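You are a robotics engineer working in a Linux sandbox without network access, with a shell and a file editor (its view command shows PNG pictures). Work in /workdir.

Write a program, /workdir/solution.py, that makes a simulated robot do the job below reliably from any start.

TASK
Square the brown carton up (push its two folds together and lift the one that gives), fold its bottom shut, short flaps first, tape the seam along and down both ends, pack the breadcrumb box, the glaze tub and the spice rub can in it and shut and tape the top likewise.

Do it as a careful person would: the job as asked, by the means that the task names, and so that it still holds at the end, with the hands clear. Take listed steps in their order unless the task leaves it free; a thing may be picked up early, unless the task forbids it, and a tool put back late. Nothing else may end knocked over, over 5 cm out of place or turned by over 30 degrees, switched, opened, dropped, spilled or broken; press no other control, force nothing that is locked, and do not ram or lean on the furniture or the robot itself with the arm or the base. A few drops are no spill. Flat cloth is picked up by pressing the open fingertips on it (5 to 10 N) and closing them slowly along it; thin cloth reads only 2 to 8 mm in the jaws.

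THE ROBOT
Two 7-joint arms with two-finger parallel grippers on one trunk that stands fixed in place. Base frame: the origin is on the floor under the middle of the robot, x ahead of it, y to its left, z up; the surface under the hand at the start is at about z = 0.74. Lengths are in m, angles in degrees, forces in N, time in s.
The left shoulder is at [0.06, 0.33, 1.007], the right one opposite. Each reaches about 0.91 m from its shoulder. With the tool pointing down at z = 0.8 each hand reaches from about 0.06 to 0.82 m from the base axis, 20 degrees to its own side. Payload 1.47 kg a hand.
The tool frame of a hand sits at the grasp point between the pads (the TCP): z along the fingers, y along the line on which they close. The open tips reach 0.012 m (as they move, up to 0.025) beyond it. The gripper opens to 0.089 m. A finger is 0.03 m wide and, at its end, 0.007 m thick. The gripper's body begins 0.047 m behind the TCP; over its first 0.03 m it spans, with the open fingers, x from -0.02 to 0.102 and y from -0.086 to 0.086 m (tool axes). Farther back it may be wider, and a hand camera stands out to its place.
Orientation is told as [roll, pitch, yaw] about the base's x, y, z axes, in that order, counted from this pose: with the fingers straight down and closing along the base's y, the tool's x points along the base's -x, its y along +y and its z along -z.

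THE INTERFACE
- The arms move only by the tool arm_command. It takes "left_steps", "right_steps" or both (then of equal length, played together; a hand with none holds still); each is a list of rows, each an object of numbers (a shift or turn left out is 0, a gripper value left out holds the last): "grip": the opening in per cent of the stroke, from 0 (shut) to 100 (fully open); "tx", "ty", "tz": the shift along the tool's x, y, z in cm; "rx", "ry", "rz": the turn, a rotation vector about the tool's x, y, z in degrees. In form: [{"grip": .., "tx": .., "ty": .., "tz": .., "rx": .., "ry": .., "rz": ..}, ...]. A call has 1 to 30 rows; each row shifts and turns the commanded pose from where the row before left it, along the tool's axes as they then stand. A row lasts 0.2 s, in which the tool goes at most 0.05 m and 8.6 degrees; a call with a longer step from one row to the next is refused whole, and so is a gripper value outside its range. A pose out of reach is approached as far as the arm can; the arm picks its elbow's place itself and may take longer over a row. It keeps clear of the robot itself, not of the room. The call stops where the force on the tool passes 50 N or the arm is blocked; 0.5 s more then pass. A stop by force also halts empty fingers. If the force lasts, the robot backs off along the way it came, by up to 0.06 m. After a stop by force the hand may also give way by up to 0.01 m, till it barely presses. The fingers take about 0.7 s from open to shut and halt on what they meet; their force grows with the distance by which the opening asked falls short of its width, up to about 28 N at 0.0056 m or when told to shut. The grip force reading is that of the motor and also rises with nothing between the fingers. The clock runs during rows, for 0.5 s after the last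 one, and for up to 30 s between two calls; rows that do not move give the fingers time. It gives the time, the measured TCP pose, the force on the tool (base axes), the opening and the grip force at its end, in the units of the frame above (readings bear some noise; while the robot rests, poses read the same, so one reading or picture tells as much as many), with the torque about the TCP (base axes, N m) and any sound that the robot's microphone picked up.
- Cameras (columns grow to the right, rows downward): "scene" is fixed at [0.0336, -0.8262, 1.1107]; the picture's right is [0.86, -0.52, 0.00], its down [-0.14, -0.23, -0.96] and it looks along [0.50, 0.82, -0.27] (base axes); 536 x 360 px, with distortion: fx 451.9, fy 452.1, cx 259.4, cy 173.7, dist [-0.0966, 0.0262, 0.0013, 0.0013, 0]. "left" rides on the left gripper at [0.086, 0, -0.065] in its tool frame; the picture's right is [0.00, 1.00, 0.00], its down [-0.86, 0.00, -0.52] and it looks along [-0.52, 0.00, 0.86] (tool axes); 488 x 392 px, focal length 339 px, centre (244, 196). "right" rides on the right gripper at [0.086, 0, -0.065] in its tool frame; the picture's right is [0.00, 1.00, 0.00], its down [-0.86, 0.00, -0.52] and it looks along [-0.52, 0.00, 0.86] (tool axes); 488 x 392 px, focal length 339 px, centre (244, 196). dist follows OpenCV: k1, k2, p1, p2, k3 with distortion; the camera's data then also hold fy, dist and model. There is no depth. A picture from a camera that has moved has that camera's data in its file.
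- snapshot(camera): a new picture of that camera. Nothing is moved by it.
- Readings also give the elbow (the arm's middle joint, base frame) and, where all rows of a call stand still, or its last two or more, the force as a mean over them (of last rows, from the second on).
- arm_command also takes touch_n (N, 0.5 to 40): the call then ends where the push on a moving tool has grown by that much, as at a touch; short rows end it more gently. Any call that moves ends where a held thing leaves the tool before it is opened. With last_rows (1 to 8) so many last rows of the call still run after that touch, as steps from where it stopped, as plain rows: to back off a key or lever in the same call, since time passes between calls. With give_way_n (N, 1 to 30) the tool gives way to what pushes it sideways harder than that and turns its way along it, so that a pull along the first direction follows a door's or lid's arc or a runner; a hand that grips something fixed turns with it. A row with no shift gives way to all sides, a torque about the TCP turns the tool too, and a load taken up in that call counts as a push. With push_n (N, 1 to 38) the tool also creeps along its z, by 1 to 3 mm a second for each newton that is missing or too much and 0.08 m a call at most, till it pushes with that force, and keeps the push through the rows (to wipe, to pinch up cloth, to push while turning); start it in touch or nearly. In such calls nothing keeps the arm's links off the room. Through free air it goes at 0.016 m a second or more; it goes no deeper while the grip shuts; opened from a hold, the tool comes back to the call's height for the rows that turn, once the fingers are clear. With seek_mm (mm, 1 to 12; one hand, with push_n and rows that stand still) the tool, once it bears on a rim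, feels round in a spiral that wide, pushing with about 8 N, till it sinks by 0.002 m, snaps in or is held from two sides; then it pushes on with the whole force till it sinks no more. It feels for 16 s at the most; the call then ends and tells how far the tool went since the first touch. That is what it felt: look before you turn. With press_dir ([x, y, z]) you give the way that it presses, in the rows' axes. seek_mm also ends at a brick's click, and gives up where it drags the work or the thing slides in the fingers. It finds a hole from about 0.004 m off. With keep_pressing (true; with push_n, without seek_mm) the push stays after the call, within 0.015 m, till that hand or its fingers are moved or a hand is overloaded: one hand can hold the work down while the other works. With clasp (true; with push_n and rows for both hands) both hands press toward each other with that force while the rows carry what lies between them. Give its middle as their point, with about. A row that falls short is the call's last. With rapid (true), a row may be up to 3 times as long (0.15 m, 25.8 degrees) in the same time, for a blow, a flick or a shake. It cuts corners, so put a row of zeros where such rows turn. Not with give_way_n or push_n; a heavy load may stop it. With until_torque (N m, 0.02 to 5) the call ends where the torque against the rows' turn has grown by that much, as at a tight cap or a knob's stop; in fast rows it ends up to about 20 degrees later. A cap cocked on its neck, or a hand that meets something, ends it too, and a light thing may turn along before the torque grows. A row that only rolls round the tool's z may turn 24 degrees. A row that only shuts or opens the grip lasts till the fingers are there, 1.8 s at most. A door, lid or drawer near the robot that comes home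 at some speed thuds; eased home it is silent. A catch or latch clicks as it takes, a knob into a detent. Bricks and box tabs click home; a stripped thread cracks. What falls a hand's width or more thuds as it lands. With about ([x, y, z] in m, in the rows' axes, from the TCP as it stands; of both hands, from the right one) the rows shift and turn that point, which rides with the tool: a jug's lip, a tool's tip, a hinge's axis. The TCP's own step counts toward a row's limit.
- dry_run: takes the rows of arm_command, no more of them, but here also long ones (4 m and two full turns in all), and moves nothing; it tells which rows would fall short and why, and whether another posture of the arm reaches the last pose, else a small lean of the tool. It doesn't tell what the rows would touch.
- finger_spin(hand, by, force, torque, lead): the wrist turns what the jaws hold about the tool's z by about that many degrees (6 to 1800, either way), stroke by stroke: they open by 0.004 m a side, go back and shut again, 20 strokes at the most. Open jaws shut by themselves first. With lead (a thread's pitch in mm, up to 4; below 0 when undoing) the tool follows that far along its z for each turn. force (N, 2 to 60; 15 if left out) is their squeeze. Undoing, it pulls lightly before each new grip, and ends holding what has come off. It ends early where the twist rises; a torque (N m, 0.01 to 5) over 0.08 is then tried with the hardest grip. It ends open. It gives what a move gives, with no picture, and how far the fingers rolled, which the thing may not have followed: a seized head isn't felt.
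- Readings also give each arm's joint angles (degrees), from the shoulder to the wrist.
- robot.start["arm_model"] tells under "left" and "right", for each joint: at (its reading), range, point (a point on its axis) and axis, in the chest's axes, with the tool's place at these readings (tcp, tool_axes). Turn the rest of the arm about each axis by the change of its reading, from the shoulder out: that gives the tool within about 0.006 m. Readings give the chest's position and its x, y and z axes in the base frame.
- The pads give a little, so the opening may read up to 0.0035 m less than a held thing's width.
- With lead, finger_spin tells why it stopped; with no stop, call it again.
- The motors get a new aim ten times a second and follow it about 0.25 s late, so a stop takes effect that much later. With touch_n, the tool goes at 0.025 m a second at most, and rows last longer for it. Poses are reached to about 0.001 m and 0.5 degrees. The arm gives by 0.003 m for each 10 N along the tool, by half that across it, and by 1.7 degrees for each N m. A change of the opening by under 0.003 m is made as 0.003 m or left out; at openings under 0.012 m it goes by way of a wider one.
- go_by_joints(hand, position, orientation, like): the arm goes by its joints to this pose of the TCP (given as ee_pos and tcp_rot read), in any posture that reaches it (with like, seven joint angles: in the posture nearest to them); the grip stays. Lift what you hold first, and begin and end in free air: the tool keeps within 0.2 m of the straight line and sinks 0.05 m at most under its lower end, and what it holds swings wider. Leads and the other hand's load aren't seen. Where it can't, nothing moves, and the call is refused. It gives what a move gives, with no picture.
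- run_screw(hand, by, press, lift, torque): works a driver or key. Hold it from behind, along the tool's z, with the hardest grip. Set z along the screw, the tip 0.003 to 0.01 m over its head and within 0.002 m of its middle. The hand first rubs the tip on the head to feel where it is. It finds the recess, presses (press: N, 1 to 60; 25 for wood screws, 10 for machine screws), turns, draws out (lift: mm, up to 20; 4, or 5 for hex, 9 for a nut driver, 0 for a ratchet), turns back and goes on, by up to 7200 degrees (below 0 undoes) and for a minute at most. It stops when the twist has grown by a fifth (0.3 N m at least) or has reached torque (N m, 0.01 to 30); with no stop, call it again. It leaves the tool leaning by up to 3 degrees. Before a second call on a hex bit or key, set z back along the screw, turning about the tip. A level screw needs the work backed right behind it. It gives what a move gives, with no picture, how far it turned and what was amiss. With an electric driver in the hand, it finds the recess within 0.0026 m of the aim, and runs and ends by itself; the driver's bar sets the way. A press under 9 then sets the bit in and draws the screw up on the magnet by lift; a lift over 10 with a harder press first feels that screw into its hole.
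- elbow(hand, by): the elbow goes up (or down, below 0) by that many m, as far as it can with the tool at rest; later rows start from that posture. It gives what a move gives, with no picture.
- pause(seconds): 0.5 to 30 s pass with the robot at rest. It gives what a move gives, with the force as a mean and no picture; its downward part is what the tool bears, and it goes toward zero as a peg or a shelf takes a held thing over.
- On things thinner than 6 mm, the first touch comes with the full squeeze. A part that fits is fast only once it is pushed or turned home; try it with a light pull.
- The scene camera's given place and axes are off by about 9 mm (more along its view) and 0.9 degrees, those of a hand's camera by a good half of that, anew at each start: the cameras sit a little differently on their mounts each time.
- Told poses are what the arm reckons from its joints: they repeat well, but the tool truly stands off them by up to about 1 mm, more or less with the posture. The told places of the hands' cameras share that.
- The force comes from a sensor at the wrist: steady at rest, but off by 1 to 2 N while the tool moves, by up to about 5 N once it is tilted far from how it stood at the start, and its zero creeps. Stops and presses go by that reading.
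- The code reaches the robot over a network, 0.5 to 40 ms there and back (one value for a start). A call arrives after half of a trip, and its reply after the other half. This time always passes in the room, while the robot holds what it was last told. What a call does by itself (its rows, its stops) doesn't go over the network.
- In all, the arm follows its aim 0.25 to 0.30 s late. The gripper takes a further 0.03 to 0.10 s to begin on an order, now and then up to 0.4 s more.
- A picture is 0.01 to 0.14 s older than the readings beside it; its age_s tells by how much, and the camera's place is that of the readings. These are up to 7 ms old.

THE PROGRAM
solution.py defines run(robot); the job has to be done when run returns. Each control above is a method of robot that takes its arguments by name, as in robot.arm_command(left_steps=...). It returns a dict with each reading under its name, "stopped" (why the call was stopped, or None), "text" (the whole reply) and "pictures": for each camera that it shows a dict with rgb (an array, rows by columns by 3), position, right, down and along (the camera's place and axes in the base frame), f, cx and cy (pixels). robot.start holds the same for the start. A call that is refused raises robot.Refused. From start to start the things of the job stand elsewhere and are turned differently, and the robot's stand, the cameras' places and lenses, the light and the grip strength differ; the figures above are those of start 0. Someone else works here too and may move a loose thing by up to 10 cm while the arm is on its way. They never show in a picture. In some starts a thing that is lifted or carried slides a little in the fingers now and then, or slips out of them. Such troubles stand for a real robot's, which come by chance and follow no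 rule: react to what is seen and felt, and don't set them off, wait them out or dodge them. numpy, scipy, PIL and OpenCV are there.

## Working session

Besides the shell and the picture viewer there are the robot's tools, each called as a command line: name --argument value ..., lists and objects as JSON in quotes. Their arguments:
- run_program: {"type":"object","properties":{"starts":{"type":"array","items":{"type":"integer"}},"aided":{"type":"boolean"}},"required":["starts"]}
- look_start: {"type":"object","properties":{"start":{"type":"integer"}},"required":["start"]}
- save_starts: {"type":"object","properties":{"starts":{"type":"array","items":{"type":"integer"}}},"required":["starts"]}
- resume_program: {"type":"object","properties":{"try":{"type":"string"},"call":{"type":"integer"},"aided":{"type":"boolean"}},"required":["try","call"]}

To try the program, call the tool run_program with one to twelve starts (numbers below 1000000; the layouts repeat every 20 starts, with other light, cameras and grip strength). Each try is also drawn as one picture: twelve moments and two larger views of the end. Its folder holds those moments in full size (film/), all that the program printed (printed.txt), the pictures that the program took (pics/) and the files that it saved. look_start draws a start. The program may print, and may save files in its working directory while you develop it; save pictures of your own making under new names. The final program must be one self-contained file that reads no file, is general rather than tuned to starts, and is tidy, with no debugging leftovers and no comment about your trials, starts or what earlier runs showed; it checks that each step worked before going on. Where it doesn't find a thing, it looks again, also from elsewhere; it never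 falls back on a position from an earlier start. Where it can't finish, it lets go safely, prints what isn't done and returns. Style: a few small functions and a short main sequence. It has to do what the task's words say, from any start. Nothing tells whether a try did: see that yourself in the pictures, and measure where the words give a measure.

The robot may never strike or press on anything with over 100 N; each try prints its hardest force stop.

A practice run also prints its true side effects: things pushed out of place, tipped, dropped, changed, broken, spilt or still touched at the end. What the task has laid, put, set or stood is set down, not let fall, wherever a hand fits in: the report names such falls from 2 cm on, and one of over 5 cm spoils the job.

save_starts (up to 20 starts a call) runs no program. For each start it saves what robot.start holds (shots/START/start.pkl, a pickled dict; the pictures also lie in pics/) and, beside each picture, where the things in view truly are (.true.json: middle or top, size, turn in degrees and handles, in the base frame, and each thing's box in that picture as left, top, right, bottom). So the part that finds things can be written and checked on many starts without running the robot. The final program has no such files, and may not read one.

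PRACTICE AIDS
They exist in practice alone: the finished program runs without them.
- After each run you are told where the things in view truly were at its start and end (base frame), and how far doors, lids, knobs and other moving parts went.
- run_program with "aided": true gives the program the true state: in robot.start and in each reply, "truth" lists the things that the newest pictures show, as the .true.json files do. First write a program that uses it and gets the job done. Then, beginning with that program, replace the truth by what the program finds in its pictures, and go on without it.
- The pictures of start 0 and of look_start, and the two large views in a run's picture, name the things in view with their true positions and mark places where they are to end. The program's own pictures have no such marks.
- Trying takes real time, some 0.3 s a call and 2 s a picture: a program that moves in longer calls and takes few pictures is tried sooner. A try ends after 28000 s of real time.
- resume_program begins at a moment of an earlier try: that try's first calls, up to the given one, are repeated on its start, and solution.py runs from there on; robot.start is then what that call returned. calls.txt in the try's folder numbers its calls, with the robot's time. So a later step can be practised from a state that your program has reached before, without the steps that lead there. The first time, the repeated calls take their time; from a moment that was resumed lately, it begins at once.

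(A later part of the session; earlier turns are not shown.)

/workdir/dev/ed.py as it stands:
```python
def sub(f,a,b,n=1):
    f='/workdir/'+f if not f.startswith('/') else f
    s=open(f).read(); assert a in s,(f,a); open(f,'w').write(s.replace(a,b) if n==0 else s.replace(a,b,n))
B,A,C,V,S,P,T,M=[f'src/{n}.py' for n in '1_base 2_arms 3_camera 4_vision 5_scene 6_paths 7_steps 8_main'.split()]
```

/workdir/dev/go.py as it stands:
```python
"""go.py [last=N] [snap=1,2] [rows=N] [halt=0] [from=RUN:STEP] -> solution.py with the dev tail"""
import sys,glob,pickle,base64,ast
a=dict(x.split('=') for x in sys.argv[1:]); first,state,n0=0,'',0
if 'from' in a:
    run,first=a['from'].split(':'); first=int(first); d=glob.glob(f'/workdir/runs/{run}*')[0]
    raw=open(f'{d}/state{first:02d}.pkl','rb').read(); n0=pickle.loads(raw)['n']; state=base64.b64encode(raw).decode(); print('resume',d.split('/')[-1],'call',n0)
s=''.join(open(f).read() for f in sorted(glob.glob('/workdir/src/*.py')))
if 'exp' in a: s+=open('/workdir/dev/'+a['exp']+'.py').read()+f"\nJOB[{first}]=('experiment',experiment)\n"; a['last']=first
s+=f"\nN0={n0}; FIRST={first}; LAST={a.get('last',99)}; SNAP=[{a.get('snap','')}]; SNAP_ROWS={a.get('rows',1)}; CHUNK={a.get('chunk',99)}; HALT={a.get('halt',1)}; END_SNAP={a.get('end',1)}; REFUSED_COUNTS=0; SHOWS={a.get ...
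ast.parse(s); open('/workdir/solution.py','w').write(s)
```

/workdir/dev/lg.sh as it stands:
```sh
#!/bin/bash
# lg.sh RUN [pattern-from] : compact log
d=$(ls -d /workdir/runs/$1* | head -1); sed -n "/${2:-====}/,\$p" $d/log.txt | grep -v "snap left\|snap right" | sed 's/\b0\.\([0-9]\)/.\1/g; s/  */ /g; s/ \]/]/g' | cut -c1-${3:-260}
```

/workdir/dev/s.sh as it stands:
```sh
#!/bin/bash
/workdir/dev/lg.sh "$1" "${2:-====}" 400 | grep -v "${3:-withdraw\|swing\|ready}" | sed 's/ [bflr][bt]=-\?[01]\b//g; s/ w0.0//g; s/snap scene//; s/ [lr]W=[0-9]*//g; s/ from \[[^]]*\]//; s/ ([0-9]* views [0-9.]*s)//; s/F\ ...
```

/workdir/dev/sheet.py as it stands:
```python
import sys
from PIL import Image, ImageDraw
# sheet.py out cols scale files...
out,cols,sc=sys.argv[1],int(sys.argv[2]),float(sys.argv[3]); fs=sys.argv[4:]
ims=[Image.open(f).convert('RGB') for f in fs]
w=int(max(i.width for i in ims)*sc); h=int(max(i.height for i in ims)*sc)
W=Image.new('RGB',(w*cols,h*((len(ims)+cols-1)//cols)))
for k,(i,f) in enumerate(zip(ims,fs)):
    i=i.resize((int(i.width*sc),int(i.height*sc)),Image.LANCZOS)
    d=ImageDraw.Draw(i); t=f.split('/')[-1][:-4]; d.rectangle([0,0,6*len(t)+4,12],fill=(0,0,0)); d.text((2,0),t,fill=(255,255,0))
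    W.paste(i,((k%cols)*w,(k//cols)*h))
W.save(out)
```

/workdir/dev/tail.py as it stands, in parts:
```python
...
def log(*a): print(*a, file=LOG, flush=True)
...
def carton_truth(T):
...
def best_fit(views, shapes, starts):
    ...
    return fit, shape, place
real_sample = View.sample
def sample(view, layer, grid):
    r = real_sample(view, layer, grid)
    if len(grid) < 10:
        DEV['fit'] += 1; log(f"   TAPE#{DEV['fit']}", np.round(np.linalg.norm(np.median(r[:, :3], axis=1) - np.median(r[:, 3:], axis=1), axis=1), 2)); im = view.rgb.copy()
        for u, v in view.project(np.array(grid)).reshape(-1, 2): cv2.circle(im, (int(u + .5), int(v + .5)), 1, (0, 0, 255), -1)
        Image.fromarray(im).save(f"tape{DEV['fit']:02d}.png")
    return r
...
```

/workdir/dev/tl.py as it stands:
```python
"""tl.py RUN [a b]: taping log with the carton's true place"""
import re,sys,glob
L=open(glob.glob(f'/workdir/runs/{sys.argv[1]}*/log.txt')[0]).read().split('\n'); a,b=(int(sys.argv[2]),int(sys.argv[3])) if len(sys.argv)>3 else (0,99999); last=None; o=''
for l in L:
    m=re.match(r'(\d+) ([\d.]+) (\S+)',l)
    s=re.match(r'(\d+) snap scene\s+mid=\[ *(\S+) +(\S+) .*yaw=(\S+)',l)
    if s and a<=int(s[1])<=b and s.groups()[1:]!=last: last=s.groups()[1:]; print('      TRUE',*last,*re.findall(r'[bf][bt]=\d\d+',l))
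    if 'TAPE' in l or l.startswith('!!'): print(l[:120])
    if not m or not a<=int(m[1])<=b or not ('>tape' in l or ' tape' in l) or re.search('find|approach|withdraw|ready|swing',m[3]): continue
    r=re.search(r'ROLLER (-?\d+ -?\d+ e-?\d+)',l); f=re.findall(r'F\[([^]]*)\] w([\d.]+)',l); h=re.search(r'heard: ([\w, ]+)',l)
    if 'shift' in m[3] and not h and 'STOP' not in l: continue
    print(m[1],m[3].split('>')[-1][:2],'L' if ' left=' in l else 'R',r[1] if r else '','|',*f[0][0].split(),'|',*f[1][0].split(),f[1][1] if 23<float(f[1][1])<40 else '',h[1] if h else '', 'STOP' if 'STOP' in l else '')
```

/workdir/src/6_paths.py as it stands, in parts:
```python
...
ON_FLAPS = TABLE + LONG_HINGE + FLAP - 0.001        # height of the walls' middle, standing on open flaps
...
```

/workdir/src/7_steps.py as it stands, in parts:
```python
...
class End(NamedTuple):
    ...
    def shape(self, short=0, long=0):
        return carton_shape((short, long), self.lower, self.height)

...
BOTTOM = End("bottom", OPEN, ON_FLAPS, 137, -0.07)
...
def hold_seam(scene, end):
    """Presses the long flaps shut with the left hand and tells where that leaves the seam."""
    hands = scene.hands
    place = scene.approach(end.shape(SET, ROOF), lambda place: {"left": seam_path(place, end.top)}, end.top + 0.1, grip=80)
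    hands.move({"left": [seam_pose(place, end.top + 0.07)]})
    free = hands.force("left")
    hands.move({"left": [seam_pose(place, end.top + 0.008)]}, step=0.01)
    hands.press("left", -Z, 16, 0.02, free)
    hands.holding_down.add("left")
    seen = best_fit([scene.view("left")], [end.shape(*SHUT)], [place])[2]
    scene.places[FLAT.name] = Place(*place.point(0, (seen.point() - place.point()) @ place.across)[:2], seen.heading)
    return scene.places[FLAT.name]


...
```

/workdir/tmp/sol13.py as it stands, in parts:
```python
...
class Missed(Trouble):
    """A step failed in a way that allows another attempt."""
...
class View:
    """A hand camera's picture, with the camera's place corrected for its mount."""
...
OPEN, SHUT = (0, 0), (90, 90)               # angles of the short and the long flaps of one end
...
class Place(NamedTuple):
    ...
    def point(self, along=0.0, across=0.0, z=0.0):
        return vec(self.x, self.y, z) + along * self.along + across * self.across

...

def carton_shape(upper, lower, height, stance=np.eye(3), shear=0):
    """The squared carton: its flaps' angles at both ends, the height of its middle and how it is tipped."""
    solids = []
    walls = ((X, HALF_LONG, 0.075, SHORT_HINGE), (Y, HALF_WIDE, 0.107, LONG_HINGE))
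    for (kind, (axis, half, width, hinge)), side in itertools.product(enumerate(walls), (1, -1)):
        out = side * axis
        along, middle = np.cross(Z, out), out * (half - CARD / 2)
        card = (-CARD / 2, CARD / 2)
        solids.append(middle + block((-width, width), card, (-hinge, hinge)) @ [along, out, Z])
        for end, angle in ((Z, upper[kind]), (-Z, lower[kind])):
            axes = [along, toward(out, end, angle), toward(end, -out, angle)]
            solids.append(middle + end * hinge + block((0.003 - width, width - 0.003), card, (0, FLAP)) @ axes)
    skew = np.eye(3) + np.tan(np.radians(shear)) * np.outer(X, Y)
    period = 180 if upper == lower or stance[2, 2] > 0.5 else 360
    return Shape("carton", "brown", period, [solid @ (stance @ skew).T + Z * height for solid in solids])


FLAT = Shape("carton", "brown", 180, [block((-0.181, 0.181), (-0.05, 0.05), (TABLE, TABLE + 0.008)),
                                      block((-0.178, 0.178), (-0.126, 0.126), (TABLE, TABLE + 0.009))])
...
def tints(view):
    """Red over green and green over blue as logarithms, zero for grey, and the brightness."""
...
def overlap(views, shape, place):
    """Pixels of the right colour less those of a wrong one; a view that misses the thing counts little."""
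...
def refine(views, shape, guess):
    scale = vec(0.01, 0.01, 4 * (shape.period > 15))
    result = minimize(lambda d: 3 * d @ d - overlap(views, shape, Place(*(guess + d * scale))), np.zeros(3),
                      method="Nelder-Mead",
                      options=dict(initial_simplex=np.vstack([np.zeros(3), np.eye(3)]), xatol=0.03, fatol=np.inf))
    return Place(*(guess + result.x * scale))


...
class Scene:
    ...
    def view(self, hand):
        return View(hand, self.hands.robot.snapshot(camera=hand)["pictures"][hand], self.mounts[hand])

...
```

```bash
cd /workdir && python3 dev/tl.py 053 | grep -v " ta R"; grep "FIT" runs/053_start13/log.txt | head -3 | sed 's/(.* views [0-9.]*s)//; s/tilt.*//; s/  */ /g'; python3 dev/sheet.py tmp/a.png 3 1 runs/053_start13/fit02.jpg runs/053_start13/tape*.png
```

```text
      TRUE 0.499 -0.112 -172.0 bb=46 fb=53
135 ho L 43 259 e0 | -0.6 -0.3 -1.1 | -0.1 -0.7 -0.5   
136 ho L 43 259 e0 | 0.6 -0.9 8. | -0.4 -0.9 -0.6   
138 pr L 43 259 e0 | 0.5 -0.6 8.8 | -0.3 -0.8 -0.8   
139 pr L 43 259 e0 | 0.5 -0.5 8.8 | -0.4 -1. -0.6   
140 pr L 43 259 e0 | -0.2 0. 9.3 | -0.4 -0.9 -0.6   
141 pr L 43 259 e0 | -0.9 0.4 10.5 | -0.4 -0.7 -0.7   
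142 pr L 43 259 e0 | -1. 0.4 11.7 | -0.4 -0.8 -0.7   
143 pr L 43 259 e0 | 0.7 -0.1 13.6 | -0.3 -0.9 -0.6   
144 pr L 43 259 e0 | -0.8 0.7 14.7 | -0.3 -0.8 -0.6   
      TRUE 0.499 -0.114 -172.0 bb=90 fb=90
152 gr R -189 -149 e-0 | -0.5 0.5 14.5 | -1.1 -1.1 0.   
163 pr R -133 -53 e95 | 0.2 0.5 14.9 | -0.2 -0.7 -4.1   
164 pr R -131 -52 e95 | 0.2 0.3 14.8 | -0.5 -0.5 -3.7   
165 pr R -128 -53 e95 | 0. 0.5 14.7 | -0.1 -0.4 -4.1   
166 pr R -126 -52 e95 | 0.2 0.4 14.8 | -0.3 -0.6 -4.   
167 pr R -123 -53 e95 | 0. 0.4 14.9 | -0.3 -0.9 -3.7   
168 pr R -121 -53 e95 | 0.2 0.4 14.9 | -0.1 -0.4 -3.6   
169 pr R -121 -53 e94 | -0.8 0.6 15. | 2.5 -0.5 -4.   
170 pr R -120 -53 e94 | -0.9 0.7 15. | 2.4 -0.6 -3.8   
171 pr R -120 -52 e93 | -1.5 0.8 15.2 | 3.2 0.1 -3.2   
172 pr R -119 -52 e93 | -1.8 0.8 15.2 | 3.9 0.3 -3.8   
173 pr R -119 -52 e93 | -2. 0.9 14.9 | 4.3 -0.2 -3.9   
174 pr R -118 -53 e93 | -2.3 0.8 15.1 | 4.7 0.2 -3.2   
175 pr R -118 -53 e93 | -2.8 1.3 15. | 5.1 -0.2 -3.9   
176 pr R -118 -53 e93 | -3. 0.9 15.2 | 5.1 -0.3 -3.9   
177 pr R -117 -53 e93 | -2.9 0.8 15.1 | 5.8 0.1 -3.4   
178 ro R -115 -16 e93 | -4.5 1. 15.3 | 3.9 -0.4 -4.5  rip 
      TRUE 0.497 -0.115 -172.0 bb=90 fb=90
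180 ro R -103 21 e95 | 0.1 -0.1 14.5 | -0.3 -0.7 -4.2  rip 
      TRUE 0.499 -0.115 -173.0 bb=90 fb=90
182 pr R -103 18 e95 | -0.2 0. 14.8 | -0.5 -0.6 -3.8   
183 pr R -103 16 e95 | -0.1 0.1 14.7 | -0.4 -0.5 -3.5   
184 pr R -103 14 e95 | 0. 0. 14.6 | 0.1 -0.7 -2.5   
185 pr R -103 14 e95 | 0.2 -0.1 14.5 | 0.8 -1. 2.8  rip 
186 ro R -70 14 e93 | 0.3 -0.3 14.4 | 0.8 -0.3 5.5  rip 
188 ro R -39 14 e90 | 0.4 -0.1 14.3 | 0.1 0. 5.3  rip 
190 ro R -31 14 e90 | 0.1 -0.3 14.2 | 1.2 -0.4 6.2  rip 
192 st L -29 14 e90 | -1. -0.3 -1.3 | -0.1 -0.4 -1.7   STOP
      TRUE 0.499 -0.114 -173.0 bb=90 fb=90
194 st L -30 14 e90 | -0.5 -0.5 -0.7 | -0.1 -0.3 -4.1   
197 st L -30 14 e90 | -0.7 1. 0.3 | -0.3 -0.2 -4.1   
199 st L -30 14 e90 | -0.7 1. 0.5 | -0.4 -0.3 -3.9   
200 pr L -30 14 e90 | -0.6 1. 0.6 | -0.3 -0.2 -3.9   
201 pr L -30 14 e90 | 0.5 0.6 2.9 | -0.3 -0.4 -3.8   
202 pr L -30 14 e90 | -1.6 1.9 6.9 | -0.1 -0.1 -3.9   
203 pr L -30 14 e90 | -1.9 2.1 11.7 | -0.1 -0.4 -3.8   
204 pr L -30 14 e90 | -2.4 2.3 13.4 | -0.1 -0.2 -3.8   
205 pr L -30 15 e90 | -2.7 2.2 14.8 | -0.4 -0.1 -3.8   
206 pr R -30 14 e90 | -2.6 2. 14.6 | 0.3 0.1 2.5   
207 ro R -10 14 e84 | -2.4 1.7 14.4 | 1.2 0.1 7.5  rip 
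      TRUE 0.499 -0.115 -173.0 bb=90 fb=90
209 ro R 10 14 e78 | -2.4 1.5 14.2 | 1.4 0.6 8.9  rip 
211 ro R 29 14 e72 | -2.3 1.5 14.2 | 1.3 -0.1 8.8  rip 
213 ro R 38 13 e66 | -2.3 1.3 14. | 0.6 -0.2 12.8  rip 
215 ro R 55 11 e58 | -2.4 1.6 14.2 | 0.7 -0.3 9.7  rip 
217 ro R 76 10 e52 | -2.2 1.5 14.1 | 1.2 -0.8 7.6  rip 
219 ro R 99 10 e46 | -2.4 1.8 14.3 | 0.8 -0.5 3.8  rip 
      TRUE 0.499 -0.116 -173.0 bb=90 fb=90
221 ro R 124 6 e45 | -2.4 1.6 14.2 | -0.2 -0.8 -3.8   
223 ro R 135 -14 e45 | -2.3 1.7 14.1 | -0.3 -0.6 -3.9   
225 pr R 131 -14 e45 | -2.6 1.9 14.5 | 0.2 0. -4.   
226 pr R 128 -13 e45 | -2.3 1.7 14.4 | -0.2 -0.4 -4.2   
227 pr R 126 -14 e45 | -2.5 1.8 14.3 | 0. -0.5 -3.8   
228 pr R 123 -14 e45 | -2.6 1.9 14.6 | -0.6 -0.1 -3.8   
229 pr R 122 -14 e45 | -2.3 1.7 14.4 | -2.2 -0.8 -3.8   
230 pr R 122 -15 e46 | -2.1 1.5 14.2 | -4. -0.7 -2.8  rip 
231 pr R 121 -16 e46 | -2. 1.6 14.3 | -4.2 -1.2 -3.3   
232 pr R 120 -16 e46 | -1.6 1.3 13.8 | -5.2 -1.1 -2.4   
233 pr R 120 -16 e46 | -0.7 1. 13.2 | -5.5 -1. -2.7   
234 pr R 120 -16 e46 | -1.2 1.1 13.5 | -5.6 -1.4 -2.9   
235 pr R 118 -16 e46 | 0.6 0.7 13. | -6.5 -1.2 -2.2   
236 ro R 118 -53 e46 | -0.2 1.2 13.2 | -5.3 -0.9 -2.4  rip 
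      TRUE 0.502 -0.115 -172.0 bb=90 fb=90
238 ro R 119 -57 e54 | 0.3 0.8 13. | -6.5 -0.8 -2.8  snap 
      TRUE 0.504 -0.114 -172.0 bb=90 fb=90
254 gr R -189 -149 e-0 | 0. 1.5 2.5 | -0.5 -0.7 -0.3   
      TRUE 0.502 -0.114 -172.0 bb=90 fb=90
   TAPE#7 [0.22 0.2  0.18 0.18 0.23 0.19]
   TAPE#8 [0.62 0.59 0.6  0.56 0.38 0.37]
 FIT#1 tape>tape>hold_seam>approach carton[0/1] 0.71 [ 0.5 -0.116 -173.171] from [ 0.498 -0.113 -173.345] TRUE mid=[ 0.499 -0.112 0.866] yaw=-172.0 
 FIT#2 tape>tape>hold_seam carton[0/1] 0.89 [ 0.501 -0.119 -175.431] from [ 0.498 -0.113 -173.345] TRUE mid=[ 0.499 -0.114 0.866] yaw=-172.0 
 FIT#3 tape>tape>approach tape gun[0/1] 0.83 [ 0.574 -0.454 -1.503] from [ 0.577 -0.454 -1.142] TRUE [0.579, -0.453, 0.769] yaw=-1.0 
```

View /workdir/tmp/a.png

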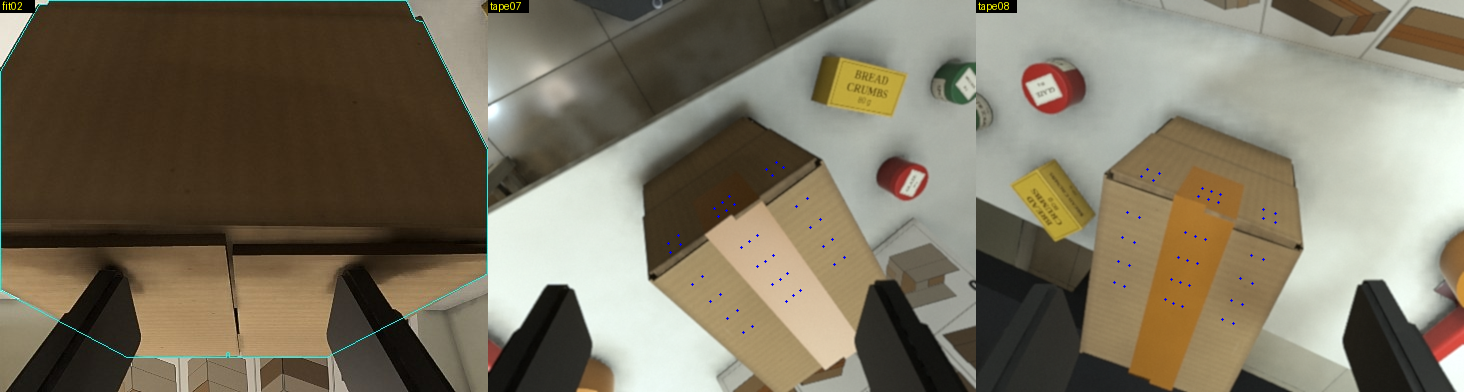

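```bash
cd /workdir && cat dev/src.py && cat > dev/t_seam.py <<'E'
import sys,pickle,glob; exec(open('/workdir/dev/src.py').read())
def load(run,n,step):
    d=glob.glob(f'/workdir/runs/{run}*')[0]; D=pickle.load(open(f'{d}/fit{n:02d}.pkl','rb')); st=pickle.load(open(f'{d}/state{step:02d}.pkl','rb'))
    return [View(h,p,st['scene']['mounts'][h]) for h,p in D[:-2]],D[-2],Place(*D[-1])
def tru(T):
    a,b=(np.array(T[n]['centre']) for n in ('brown carton','brown carton back wall')); return np.r_[(a+b)[:2]/2,T['brown carton']['yaw']]
if __name__=='__main__':
  for run,n in (('053',2),('052',2)):
    vs,T,p0=load(run,n,6); v=vs[0]; print(run,'true',tru(T),'prior',np.array(p0))
    for sh in (-3,0,1.5,3,4.5):
        s=carton_shape(SHUT,OPEN,ON_FLAPS,shear=sh); p=refine(vs,s,refine(vs,s,p0)); print(sh,np.round(p,4),round(overlap(vs,s,p)))
    al=np.arange(-0.1,0.1,0.002); ac=np.arange(-0.09,0.09,0.0005)
    im=v.sample(v.rgb,[[p0.point(a,c,BOTTOM.top) for c in ac] for a in al]); cv2.imwrite(f'/workdir/tmp/seam{run}.png',cv2.resize(im[...,::-1],None,fx=1.5,fy=4))
E
python3 dev/t_seam.py; python3 dev/sheet.py tmp/a.png 2 1 tmp/seam053.png tmp/seam052.png
```

```text
import sys,glob,pickle,warnings; warnings.simplefilter('ignore')
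sys.path.insert(0,'/workdir/dev')
for f in sorted(glob.glob('/workdir/src/*.py')): exec(compile(open(f).read(),f,'exec'))
np.set_printoptions(precision=3,suppress=True,linewidth=200)
START=pickle.load(open('/workdir/shots/0/start.pkl','rb'))
053 true [   0.499   -0.114 -172.   ] prior [   0.498   -0.113 -173.345]
-3 [   0.501   -0.125 -179.166] 137630
0 [   0.501   -0.119 -175.431] 138082
1.5 [   0.5     -0.116 -173.475] 138197
3 [   0.5     -0.114 -171.308] 138180
4.5 [   0.499   -0.111 -169.203] 138016
052 true [   0.502   -0.13  -170.   ] prior [   0.498   -0.113 -173.345]
-3 [   0.507   -0.137 -173.273] 114440
0 [   0.505   -0.133 -171.177] 115159
1.5 [   0.503   -0.133 -170.498] 115419
3 [   0.502   -0.131 -169.475] 115532
4.5 [   0.5     -0.132 -169.73 ] 115501
```

View /workdir/tmp/a.png

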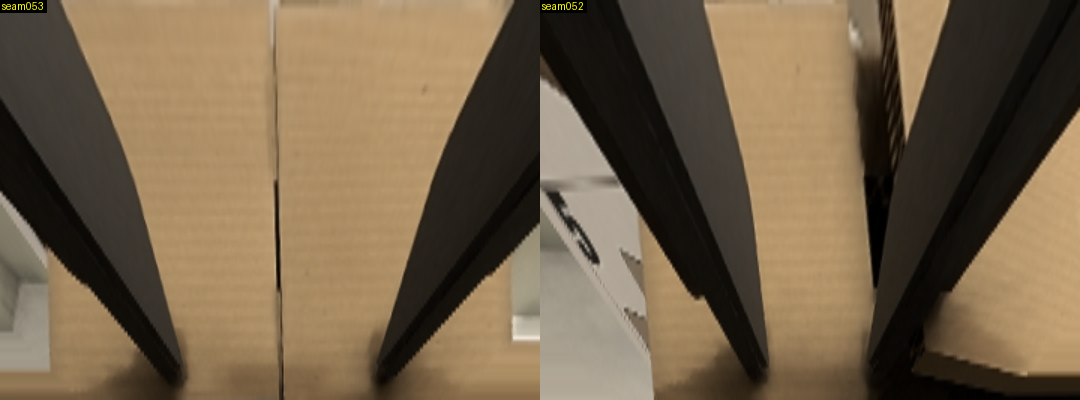

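```bash
cd /workdir && python3 - <<'E'
exec(open('dev/ed.py').read())
sub(V,"def carton_shape(upper, lower, height, stance=np.eye(3), shear=0):","def carton_shape(upper, lower, height, stance=np.eye(3)):")
sub(V,"    skew = np.eye(3) + np.tan(np.radians(shear)) * np.outer(X, Y)\n","")
sub(V,"solid @ (stance @ skew).T + Z * height","solid @ stance.T + Z * height")
s=open(V).read()
s=s.rstrip('\n')+'''


def seam_line(view, place, top):
    """The place nearby that lies best on the thin line between the shut flaps, and that line's contrast."""
    light, alongs = np.log(tints(view)[2]), np.arange(-0.09, 0.1, 0.006)

    def contrast(spot):
        middles = spot.point(z=top) + np.outer(alongs, spot.along)
        left, line, right = view.sample(light, [middles + spot.across * off for off in (-0.003, 0, 0.003)])
        return np.minimum(np.abs(line - left), np.abs(line - right)).clip(0, 0.25).mean()

    spots = [Place(*place.point(0, shift)[:2], place.heading + twist)
             for shift in np.arange(-0.016, 0.016, 0.0005) for twist in np.arange(-7, 7, 0.4)]
    return max((contrast(spot), spot) for spot in spots)[::-1]
'''
open(V,'w').write(s)
sub(T,'''    seen = best_fit([scene.view("left")], [end.shape(*SHUT)], [place])[2]
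    scene.places[FLAT.name] = Place(*place.point(0, (seen.point() - place.point()) @ place.across)[:2], seen.heading)
    return scene.places[FLAT.name]
''','''    place, contrast = seam_line(scene.view("left"), place, end.top)
    if contrast < 0.03:
        raise Missed("the long flaps do not meet")
    scene.places[FLAT.name] = place
    return place
''')
t=open('dev/tail.py').read()
t=t.replace("real_sample = View.sample","""real_seam = seam_line
def seam_line(view, place, top):
    r = real_seam(view, place, top); DEV['fit'] += 1; log(f"   SEAM#{DEV['fit']} {r[1]:.3f} {np.array(r[0])} from {np.array(place)} TRUE {carton_truth(TRUTH)}")
    pickle.dump([(view.hand, dict(view.picture)), dict(TRUTH), tuple(place)], open(f"fit{DEV['fit']:02d}.pkl", 'wb')); return r
real_sample = View.sample""").replace("if len(grid) < 10:","if len(grid) == 6:")
open('dev/tail.py','w').write(t)
E
python3 - <<'E'
import sys; sys.argv=['x']; __name__='x'
exec(open('/workdir/dev/t_seam.py').read())
import time
for run in ('053','052'):
    vs,T,p0=load(run,2,6); t=time.time(); print(tru(T),seam_line(vs[0],p0,BOTTOM.top),time.time()-t)
E
python3 dev/go.py last=9 shows=1
```

```text
[   0.499   -0.114 -172.   ] (Place(x=np.float64(0.4978182351839014), y=np.float64(-0.11547219031253964), heading=np.float64(-172.34489078666172)), np.float32(0.23055285)) 0.19332623481750488
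[   0.502   -0.13  -170.   ] (Place(x=np.float64(0.499324838464939), y=np.float64(-0.12838459313128592), heading=np.float64(-171.94489078666172)), np.float32(0.13662043)) 0.1873774528503418
```

```bash
cd /workdir && python3 dev/go.py shows=1
```

```text
(no output)
```

run_program --starts '[1,2,3,4]' --aided true

```text
start 1: the program ran to its end; ended at 550 s after 346 calls; force stops 0; side effects: none; picture: runs/054_start1/film.png
truly, at the start (base frame, m): brown carton middle [0.456, -0.073, 0.742], turned -72.0 degrees; breadcrumb box middle [0.473, 0.094, 0.76], turned 10.0 degrees; brown carton inside top [0.413, -0.087, 0.818], turned -72.0 degrees; glaze tub middle [0.627, 0.359, 0.761], turned 16.0 degrees; spice rub can middle [0.363, 0.246, 0.758], turned 9.0 degrees; brown carton left wall middle [0.446, -0.045, 0.748], turned to 2.0 degrees (shut 90.0, open 0.0); brown carton left bottom flap middle [0.366, -0.071, 0.748], turned to 0.0 degrees (shut 90.0, open 0.0); brown carton front bottom flap middle [0.371, -0.101, 0.742], turned to 0.0 degrees (shut 90.0, open 0.0); brown carton back wall middle [0.502, -0.216, 0.751], turned to 178.0 degrees (shut 90.0, open 0.0); brown carton back bottom flap middle [0.418, -0.244, 0.751], turned to 0.0 degrees (shut 90.0, open 0.0); brown carton left top flap middle [0.527, -0.018, 0.748], turned to 0.0 degrees (shut 90.0, open 0.0); brown carton front top flap middle [0.54, -0.046, 0.742], turned to 0.0 degrees (shut 90.0, open 0.0); brown carton back top flap middle [0.587, -0.188, 0.751], turned to 0.0 degrees (shut 90.0, open 0.0); brown carton right bottom flap middle [0.431, -0.271, 0.744], turned to -0.0 degrees (shut 90.0, open 0.0); carton leaflet middle [0.724, -0.025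, 0.873], turned -75.0 degrees; red tape gun middle [0.506, -0.402, 0.769], turned 22.0 degrees
truly, at the end (base frame, m): brown carton middle [0.492, -0.13, 0.793], turned -91.0 degrees; breadcrumb box middle [0.413, -0.131, 0.764], turned -1.0 degrees; brown carton inside top [0.416, -0.129, 0.748], turned -91.0 degrees; glaze tub middle [0.644, 0.43, 0.761], turned 12.0 degrees; spice rub can middle [0.363, 0.246, 0.758], turned 9.0 degrees; brown carton right top flap middle [0.415, -0.239, 0.877], turned to -0.0 degrees (shut 90.0, open 0.0); brown carton front top flap middle [0.507, -0.13, 0.879], turned to -22.0 degrees (shut 90.0, open 0.0); brown carton back top flap middle [0.324, -0.135, 0.878], turned to -23.4 degrees (shut 90.0, open 0.0); brown carton right wall middle [0.415, -0.239, 0.792], turned to 87.6 degrees (shut 90.0, open 0.0); carton leaflet middle [0.725, -0.022, 0.873], turned -76.0 degrees; red tape gun middle [0.506, -0.4, 0.769], turned 23.0 degrees; brown carton left top flap middle [0.416, -0.026, 0.877], turned to 0.4 degrees (shut 90.0, open 0.0); brown carton back wall middle [0.339, -0.135, 0.792], turned to 92.4 degrees (shut 90.0, open 0.0); brown carton left wall middle [0.416, -0.026, 0.792], turned to 87.6 degrees (shut 90.0, open 0.0)
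truly, parts that move: brown carton left wall turns from 90 (shut) to 0 (open) degrees: 2 at the start, 2 to 135.1 on the way, 87.6 at the end; brown carton left bottom flap turns from 90 (shut) to 0 (open) degrees: 0 at the start, 0 to 138.5 on the way, 89.9 at the end; brown carton front bottom flap turns from 90 (shut) to 0 (open) degrees: 0 at the start, 0 to 90.3 on the way, 90.2 at the end; brown carton back wall turns from 90 (shut) to 0 (open) degrees: 178 at the start, 45 to 178 on the way, 92.4 at the end; brown carton back bottom flap turns from 90 (shut) to 0 (open) degrees: 0 at the start, -2.1 to 90.3 on the way, 89.9 at the end; brown carton left top flap turns from 90 (shut) to 0 (open) degrees: 0 at the start, 0 to 0.4 on the way, 0.4 at the end; brown carton front top flap turns from 90 (shut) to 0 (open) degrees: 0 at the start, -44.4 to 1.2 on the way, -22 at the end; brown carton back top flap turns from 90 (shut) to 0 (open) degrees: 0 at the start, -47.3 to 4.3 on the way, -23.4 at the end
!! 11 Missed('the left hand did not get hold')

start 2: the program ran to its end; ended at 526 s after 309 calls; force stops 0; side effects: none; picture: runs/054_start2/film.png
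truly, at the start (base frame, m): breadcrumb box middle [0.269, 0.131, 0.76], turned -114.0 degrees; brown carton inside top [0.274, -0.096, 0.818], turned -79.0 degrees; glaze tub middle [0.442, 0.134, 0.761], turned 12.0 degrees; spice rub can middle [0.429, 0.243, 0.758], turned -160.0 degrees; brown carton back top flap middle [0.433, -0.218, 0.751], turned to 0.0 degrees (shut 90.0, open 0.0); brown carton back wall middle [0.346, -0.235, 0.751], turned to 178.0 degrees (shut 90.0, open 0.0); brown carton right top flap middle [0.435, -0.249, 0.744], turned to -0.0 degrees (shut 90.0, open 0.0); brown carton right wall middle [0.352, -0.265, 0.744], turned to 2.0 degrees (shut 90.0, open 0.0); brown carton back bottom flap middle [0.259, -0.252, 0.751], turned to 0.0 degrees (shut 90.0, open 0.0); brown carton front top flap middle [0.405, -0.071, 0.742], turned to 0.0 degrees (shut 90.0, open 0.0); brown carton left top flap middle [0.395, -0.042, 0.748], turned to 0.0 degrees (shut 90.0, open 0.0); brown carton right bottom flap middle [0.268, -0.281, 0.744], turned to -0.0 degrees (shut 90.0, open 0.0); brown carton left wall middle [0.312, -0.058, 0.748], turned to 2.0 degrees (shut 90.0, open 0.0); carton leaflet middle [0.693, -0.057, 0.873], turned -84.0 degrees; brown carton front bottom flap middle [0.23, -0.105, 0.742], turned to 0.0 degrees (shut 90.0, open 0.0); brown carton left bottom flap middle [0.228, -0.075, 0.748], turned to 0.0 degrees (shut 90.0, open 0.0)
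truly, at the end (base frame, m): brown carton middle [0.446, -0.11, 0.792], turned -89.0 degrees; breadcrumb box middle [0.367, -0.112, 0.764], turned 1.0 degrees; brown carton inside top [0.369, -0.111, 0.748], turned -89.0 degrees; glaze tub middle [0.438, 0.129, 0.761], turned 12.0 degrees; spice rub can middle [0.429, 0.243, 0.758], turned -160.0 degrees; brown carton left top flap middle [0.368, -0.006, 0.877], turned to 0.0 degrees (shut 90.0, open 0.0); brown carton left wall middle [0.368, -0.006, 0.793], turned to 87.8 degrees (shut 90.0, open 0.0); brown carton front top flap middle [0.46, -0.11, 0.879], turned to -21.4 degrees (shut 90.0, open 0.0); brown carton left bottom flap middle [0.369, -0.045, 0.746], turned to 89.8 degrees (shut 90.0, open 0.0); brown carton back top flap middle [0.277, -0.117, 0.878], turned to -23.0 degrees (shut 90.0, open 0.0); brown carton right top flap middle [0.37, -0.22, 0.877], turned to -0.0 degrees (shut 90.0, open 0.0); brown carton front bottom flap middle [0.407, -0.11, 0.742], turned to 90.2 degrees (shut 90.0, open 0.0); brown carton back wall middle [0.292, -0.117, 0.793], turned to 92.2 degrees (shut 90.0, open 0.0); carton leaflet middle [0.693, -0.057, 0.873], turned -84.0 degrees; brown carton back bottom flap middle [0.33, -0.116, 0.742], turned to 89.9 degrees (shut 90.0, open 0.0); brown carton right wall middle [0.37, -0.22, 0.793], turned to 87.8 degrees (shut 90.0, open 0.0)
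truly, parts that move: brown carton back top flap turns from 90 (shut) to 0 (open) degrees: 0 at the start, -46.3 to 3.9 on the way, -23 at the end; brown carton back wall turns from 90 (shut) to 0 (open) degrees: 178 at the start, 45 to 178 on the way, 92.2 at the end; brown carton right top flap turns from 90 (shut) to 0 (open) degrees: -0 at the start, -0 to -0 on the way, -0 at the end; brown carton right wall turns from 90 (shut) to 0 (open) degrees: 2 at the start, 2 to 135 on the way, 87.8 at the end; brown carton back bottom flap turns from 90 (shut) to 0 (open) degrees: 0 at the start, -2.1 to 90.3 on the way, 89.9 at the end; brown carton front top flap turns from 90 (shut) to 0 (open) degrees: 0 at the start, -43.3 to 1.1 on the way, -21.4 at the end; brown carton left top flap turns from 90 (shut) to 0 (open) degrees: 0 at the start, 0 to 0 on the way, 0 at the end; brown carton right bottom flap turns from 90 (shut) to 0 (open) degrees: -0 at the start, -0 to 136.3 on the way, 89.8 at the end
!! 11 Missed('a thing slipped out of the fingers')

start 3: the program ran to its end; ended at 802 s after 498 calls; force stops 0; side effects: none; picture: runs/054_start3/film.png
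truly, at the start (base frame, m): brown carton middle [0.42, -0.078, 0.742], turned -77.0 degrees; breadcrumb box middle [0.414, 0.238, 0.76], turned -94.0 degrees; brown carton inside top [0.377, -0.088, 0.818], turned -77.0 degrees; glaze tub middle [0.397, 0.092, 0.761], turned -76.0 degrees; spice rub can middle [0.599, 0.102, 0.758], turned -159.0 degrees; brown carton back top flap middle [0.541, -0.203, 0.751], turned to 0.0 degrees (shut 90.0, open 0.0); brown carton right top flap middle [0.544, -0.234, 0.744], turned to -0.0 degrees (shut 90.0, open 0.0); carton leaflet middle [0.799, -0.118, 0.873], turned -82.0 degrees; brown carton back wall middle [0.455, -0.224, 0.751], turned to 178.0 degrees (shut 90.0, open 0.0); brown carton right wall middle [0.462, -0.253, 0.744], turned to 2.0 degrees (shut 90.0, open 0.0); red tape gun middle [0.51, -0.461, 0.769], turned -8.0 degrees; brown carton front top flap middle [0.507, -0.057, 0.742], turned to 0.0 degrees (shut 90.0, open 0.0); brown carton right bottom flap middle [0.379, -0.272, 0.744], turned to -0.0 degrees (shut 90.0, open 0.0); brown carton back bottom flap middle [0.368, -0.244, 0.751], turned to 0.0 degrees (shut 90.0, open 0.0); brown carton left top flap middle [0.496, -0.029, 0.748], turned to 0.0 degrees (shut 90.0, open 0.0); brown carton left wall middle [0.414, -0.048, 0.748], turned to 2.0 degrees (shut 90.0, open 0.0)
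truly, at the end (base frame, m): brown carton middle [0.503, -0.188, 0.792], turned -171.0 degrees; brown carton front top flap middle [0.497, -0.15, 0.843], turned to 90.2 degrees (shut 90.0, open 0.0); brown carton right top flap middle [0.42, -0.121, 0.839], turned to 89.9 degrees (shut 90.0, open 0.0); brown carton left top flap middle [0.556, -0.103, 0.839], turned to 89.9 degrees (shut 90.0, open 0.0); red tape gun middle [0.515, -0.46, 0.769], turned -7.0 degrees; brown carton back top flap middle [0.479, -0.075, 0.843], turned to 90.2 degrees (shut 90.0, open 0.0); brown carton right wall middle [0.382, -0.129, 0.792], turned to 87.6 degrees (shut 90.0, open 0.0); brown carton left wall middle [0.593, -0.096, 0.792], turned to 87.6 degrees (shut 90.0, open 0.0); brown carton back wall middle [0.473, -0.037, 0.792], turned to 92.4 degrees (shut 90.0, open 0.0); carton leaflet middle [0.799, -0.118, 0.873], turned -82.0 degrees
truly, parts that move: brown carton back top flap turns from 90 (shut) to 0 (open) degrees: 0 at the start, -45.4 to 90.3 on the way, 90.2 at the end; brown carton right top flap turns from 90 (shut) to 0 (open) degrees: -0 at the start, -0 to 124.2 on the way, 89.9 at the end; brown carton back wall turns from 90 (shut) to 0 (open) degrees: 178 at the start, 45 to 178 on the way, 92.4 at the end; brown carton right wall turns from 90 (shut) to 0 (open) degrees: 2 at the start, 2 to 135 on the way, 87.6 at the end; brown carton front top flap turns from 90 (shut) to 0 (open) degrees: 0 at the start, -43.8 to 90.3 on the way, 90.2 at the end; brown carton right bottom flap turns from 90 (shut) to 0 (open) degrees: -0 at the start, -0 to 129.5 on the way, 89.7 at the end; brown carton back bottom flap turns from 90 (shut) to 0 (open) degrees: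 0 at the start, -2.1 to 90.3 on the way, 90 at the end; brown carton left top flap turns from 90 (shut) to 0 (open) degrees: 0 at the start, 0 to 122.3 on the way, 89.9 at the end

start 4: the program ran to its end; ended at 323 s after 212 calls; force stops 0; side effects: none; picture: runs/054_start4/film.png
truly, at the start (base frame, m): breadcrumb box middle [0.52, 0.402, 0.76], turned 174.0 degrees; brown carton inside top [0.377, 0.046, 0.818], turned -96.0 degrees; glaze tub middle [0.533, 0.195, 0.761], turned 77.0 degrees; spice rub can middle [0.377, 0.39, 0.758], turned 138.0 degrees; brown carton left top flap middle [0.509, 0.063, 0.748], turned to 0.0 degrees (shut 90.0, open 0.0); brown carton front top flap middle [0.509, 0.033, 0.742], turned to 0.0 degrees (shut 90.0, open 0.0); brown carton left wall middle [0.424, 0.072, 0.748], turned to 2.0 degrees (shut 90.0, open 0.0); brown carton back top flap middle [0.494, -0.116, 0.751], turned to 0.0 degrees (shut 90.0, open 0.0); brown carton back wall middle [0.406, -0.107, 0.751], turned to 178.0 degrees (shut 90.0, open 0.0); brown carton left bottom flap middle [0.34, 0.08, 0.748], turned to 0.0 degrees (shut 90.0, open 0.0); brown carton front bottom flap middle [0.333, 0.051, 0.742], turned to 0.0 degrees (shut 90.0, open 0.0); brown carton back bottom flap middle [0.318, -0.098, 0.751], turned to 0.0 degrees (shut 90.0, open 0.0); carton leaflet middle [0.795, -0.094, 0.873], turned -91.0 degrees
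truly, at the end (base frame, m): brown carton middle [0.485, -0.04, 0.866], turned -167.0 degrees; breadcrumb box middle [0.52, 0.402, 0.76], turned 174.0 degrees; brown carton inside top [0.503, -0.114, 0.911], turned -167.0 degrees; glaze tub middle [0.533, 0.195, 0.761], turned 77.0 degrees; brown carton front bottom flap middle [0.492, -0.069, 0.94], turned to 53.2 degrees (shut 90.0, open 0.0); brown carton back bottom flap middle [0.52, -0.159, 0.942], turned to 50.0 degrees (shut 90.0, open 0.0); brown carton right bottom flap middle [0.439, -0.128, 0.914], turned to 88.7 degrees (shut 90.0, open 0.0); brown carton left bottom flap middle [0.573, -0.099, 0.914], turned to 88.6 degrees (shut 90.0, open 0.0); brown carton back wall middle [0.526, -0.188, 0.866], turned to 87.9 degrees (shut 90.0, open 0.0); brown carton right wall middle [0.402, -0.139, 0.866], turned to 92.1 degrees (shut 90.0, open 0.0); brown carton left wall middle [0.61, -0.089, 0.866], turned to 92.1 degrees (shut 90.0, open 0.0); brown carton front top flap middle [0.485, -0.041, 0.778], turned to 1.3 degrees (shut 90.0, open 0.0); brown carton right top flap middle [0.402, -0.139, 0.782], turned to -0.0 degrees (shut 90.0, open 0.0); brown carton back top flap middle [0.526, -0.187, 0.778], turned to 1.5 degrees (shut 90.0, open 0.0); red tape gun middle [0.524, -0.402, 0.769], turned 0.0 degrees
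truly, parts that move: brown carton left top flap turns from 90 (shut) to 0 (open) degrees: 0 at the start, 0 to 0 on the way, 0 at the end; brown carton front top flap turns from 90 (shut) to 0 (open) degrees: 0 at the start, -1.7 to 4.9 on the way, 1.3 at the end; brown carton left wall turns from 90 (shut) to 0 (open) degrees: 2 at the start, 2 to 135 on the way, 92.1 at the end; brown carton back top flap turns from 90 (shut) to 0 (open) degrees: 0 at the start, -0.1 to 2.8 on the way, 1.5 at the end; brown carton back wall turns from 90 (shut) to 0 (open) degrees: 178 at the start, 45 to 178 on the way, 87.9 at the end; brown carton left bottom flap turns from 90 (shut) to 0 (open) degrees: 0 at the start, 0 to 132.3 on the way, 88.6 at the end; brown carton front bottom flap turns from 90 (shut) to 0 (open) degrees: 0 at the start, 0 to 90.3 on the way, 53.2 at the end; brown carton back bottom flap turns from 90 (shut) to 0 (open) degrees: 0 at the start, -2.1 to 90.3 on the way, 50 at the end
!! 6 Missed('the tape on the bottom is not whole')
```

```bash
cd /workdir; for s in 1 2 3 4; do echo "## $s"; grep -h "TAPE\|SEAM\|leant\|DEVIATES\|STRAIN" runs/054_start$s/log.txt | sed 's/ tilt.*//; s/|L.*DEVIATES/DEV/; s/|L.*STRAIN/STRAIN/; s/  */ /g' | cut -c1-150 | head -12; done; dev/s.sh 054_start1 "==== 11" | cut -c1-190; dev/s.sh 054_start2 "==== 11" | cut -c1-220
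```

```text
## 1
 SEAM#26 0.213 [ 0.434 -0.113 -166.45 ] from [ 0.433 -0.107 -167.05 ] TRUE mid=[ 0.437 -0.112 0.867] yaw=-167.0
 TAPE#31 [0.26 0.25 0.23 0.21 0.3 0.28]
 TAPE#32 [0.63 0.6 0.61 0.59 0.44 0.42]
## 2
 SEAM#18 0.237 [ 0.387 -0.078 -159.679] from [ 0.386 -0.075 -160.679] TRUE mid=[ 0.387 -0.081 0.867] yaw=-159.0
180 280.4 tape>tape>steady_carton left=7 STRAIN10 q[36 -37 29 142 -9 68 -95] |R [0.446 -0.056 1.108] F[2.8 -1.3 -1.4] w22.0 ROLLER -28 12 e90
 TAPE#23 [0.12 0.11 0.09 0.09 0.03 0.04]
 TAPE#24 [0.63 0.64 0.69 0.66 0.47 0.44]
## 3
 SEAM#20 0.208 [ 0.484 -0.116 -171.378] from [ 0.484 -0.112 -172.778] TRUE mid=[ 0.486 -0.117 0.866] yaw=-171.0
 TAPE#25 [0.27 0.26 0.25 0.22 0.13 0.1 ]
 TAPE#26 [0.66 0.63 0.63 0.62 0.45 0.42]
 SEAM#46 0.250 [ 0.482 -0.111 -171.219] from [ 0.482 -0.112 -170.219] TRUE mid=[ 0.483 -0.112 0.792] yaw=-171.0
 TAPE#51 [0.24 0.23 0.21 0.17 0.08 0.1 ]
 TAPE#52 [0.64 0.62 0.61 0.57 0.26 0.22]
## 4
 SEAM#20 0.232 [ 0.489 -0.116 -171.601] from [ 0.489 -0.113 -172.201] TRUE mid=[ 0.489 -0.115 0.866] yaw=-171.0
==== 11 pack the glaze tub (after call 337)
 FIT#44 pack>approach glaze tub[0/1] .97 [ .626 .362 -7.5] TRUE [.627, .359, .761] yaw=16.0 tilt=0
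342 547.1 pack l4 |L [.628 .365 .791] w75.6 |R [.42 -.329 1.177] 
343 548.5 pack>take>grip l1 |L [.627 .365 .791] |R [.42 -.329 1.177] 
344 549.8 pack>take>grip l1 |L [.627 .365 .791] w83.2 |R [.42 -.329 1.177] 
!!!! Missed('the left hand did not get hold') 
345 mid=[ .415 -.133 .792] yaw=-91.0 tilt=90 bt=-23 bW=92 ft=-22
346 mid=[ .415 -.133 .792] yaw=-91.0 tilt=90 bt=-23 bW=92 ft=-22
==== 11 pack the glaze tub (after call 300)
 FIT#33 pack>approach glaze tub[0/1] .97 [.44 .135 0.] TRUE [.442, .134, .761] yaw=12.0 tilt=0
305 522.6 pack l4 |L [.44 .132 .791] w75.6 |R [.419 -.33 1.177] 
306 524.3 pack>take>grip l1 |L [.439 .132 .791] w53.3 |R [.419 -.33 1.177] 
307 526.0 pack l30 |L [.44 .133 .975] |R [.419 -.33 1.177] STOP stopped in row 6 (left hand): the held thing left the tool; the commanded pose is now the measured one
!!!! Missed('a thing slipped out of the fingers') 
308 mid=[ .369 -.114 .792] yaw=-89.0 tilt=90 bb=90 bt=-23 bW=92 fb=90 ft=-21 lb=90 rb=90
309 mid=[ .369 -.114 .792] yaw=-89.0 tilt=90 bb=90 bt=-23 bW=92 fb=90 ft=-21 lb=90 rb=90
```

```bash
cd /workdir && python3 dev/tl.py 054_start4 | grep -v " pr .*[0-9] *$" | cut -c1-120;  grep "FIT" runs/054_start4/log.txt | tail -6 | sed 's/(.* views [0-9.]*s)//; s/  */ /g' | cut -c1-200
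```

```text
      TRUE 0.456 -0.112 -89.0
      TRUE 0.455 -0.111 -90.0
      TRUE 0.489 -0.113 -171.0
      TRUE 0.488 -0.113 -171.0 bb=46 fb=53
130 ho L 51 257 e1 | -0.5 -0.3 0.2 | 0.4 0.3 0.   
131 ho L 51 258 e1 | 0.7 -0.5 8.9 | 0.4 0.1 0.1   
136 pr L 51 258 e0 | 0.4 0.4 12.9 | 0.4 0.5 0.   
138 pr L 51 258 e1 | 0.5 0.9 15.3 | 0.7 0.3 0.   
144 ta R  | 0.1 1.1 16.5 | 0.4 0. 0.1   
145 gr R -120 -148 e-0 | 0.3 0.8 16.2 | -0.2 0.4 2.4   
146 ta R  | 0.4 0.4 16. | 0.9 -0.6 -3.6   
147 ta R  | 0.1 0.6 16.2 | 0.8 0. -3.2   
164 ro R -102 21 e95 | 0.2 0. 15.7 | 0.4 -0.2 -3.7   
167 ro R -31 20 e90 | 0.4 0. 15.6 | 1.6 0.1 6.6   
168 st L -30 20 e90 | -0.3 -0.2 0.1 | 1.1 0.2 -0.3   STOP
169 st L -30 20 e90 | -0.5 -0.4 -0.1 | 0.9 0.1 -0.1   
171 st L -30 20 e90 | -0.6 -0.1 0.7 | 1.1 -0.4 -2.2   
181 ro R 38 16 e66 | -3.3 -0.4 14.4 | 2. 0.2 11.7   
182 ro R 124 9 e45 | -3.2 -0.6 14.4 | 1. 0.2 -3.9   
183 ro R 133 -10 e45 | -3.5 -0.4 14.5 | 0.8 0.5 -4.1   
184 pr R 131 -10 e45 | -3.4 -0.6 14.6 | 0.7 0.3 -4.   
185 pr R 128 -10 e45 | -3.4 -0.3 14.7 | 0.5 0.3 -4.   
188 pr R 125 -11 e45 | -3.1 -0.6 14.5 | -2.2 0.3 -4.   
190 pr R 121 -11 e45 | -2.2 -1. 15.4 | -1.8 0.1 -4.   
191 pr R 120 -11 e46 | -2. -1.1 15.4 | -2.3 0.2 -3.8  rip 
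198 ro R 112 -55 e53 | 1.1 -1.2 13.3 | -0.9 -0.3 -4.3  rip, snap 
199 ta R  | 0.8 -0.9 13.5 | 0.8 0.3 -4.6   
200 ta R  | -0.3 -0.1 13.6 | 0.7 0.3 -3.5   
201 ta R  | 0.4 -1.2 12.8 | 0.2 0.3 -1.6   
202 ta R  | -1.1 -0.6 6.6 | 1. 0.5 -1.   STOP
203 gr R -121 -147 e-0 | -1. -0.8 6.5 | 0.6 0.2 -0.1   
!!!! Missed('the tape on the bottom is not whole') 
      TRUE 0.506 -0.114 -167.0 bb=50 fb=53
 FIT#16 swivel>find>identify carton[0/1] 0.94 [ 0.49 -0.113 -171.918] from [ 0.484 -0.112 -171.143] TRUE mid=[ 0.489 -0.113 0.866] yaw=-171.0 tilt=90 bb=-0 bt=-0 bW=93 fb=0 ft=1 lb=76 lW=87 rb=79 rW=8
 FIT#17 fold_long_flaps>approach carton[0/1] 0.65 [ 0.492 -0.112 -171.026] from [ 0.49 -0.113 -171.918] TRUE mid=[ 0.489 -0.113 0.866] yaw=-171.0 tilt=90 bb=-0 bt=-0 bW=93 fb=0 ft=1 lb=76 lW=87 rb=79 
 FIT#18 fold_long_flaps>find>identify carton[0/2] 0.95 [ 0.489 -0.113 -172.201] from [ 0.49 -0.113 -171.918] TRUE mid=[ 0.488 -0.113 0.866] yaw=-171.0 tilt=90 bb=46 bt=1 bW=93 fb=53 ft=0 lb=89 lW=87 r
 FIT#19 tape>tape>hold_seam>approach carton[0/1] 0.74 [ 0.493 -0.117 -172.27 ] from [ 0.489 -0.113 -172.201] TRUE mid=[ 0.488 -0.113 0.866] yaw=-171.0 tilt=90 bb=46 bt=1 bW=93 fb=53 ft=0 lb=89 lt=0 lW
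 FIT#21 tape>tape>approach tape gun[0/1] 0.87 [ 0.517 -0.403 -1.628] from [ 0.52 -0.402 -0.365] TRUE [0.52, -0.402, 0.769] yaw=-1.0 tilt=0
 FIT#22 tape>tape>find>identify carton[1/2] 0.92 [ 0.507 -0.115 -165.874] from [ 0.489 -0.116 -171.601] TRUE mid=[ 0.506 -0.114 0.866] yaw=-167.0 tilt=90 bb=50 bt=2 bW=88 fb=53 ft=1 lb=89 lW=92 rb=89 
```

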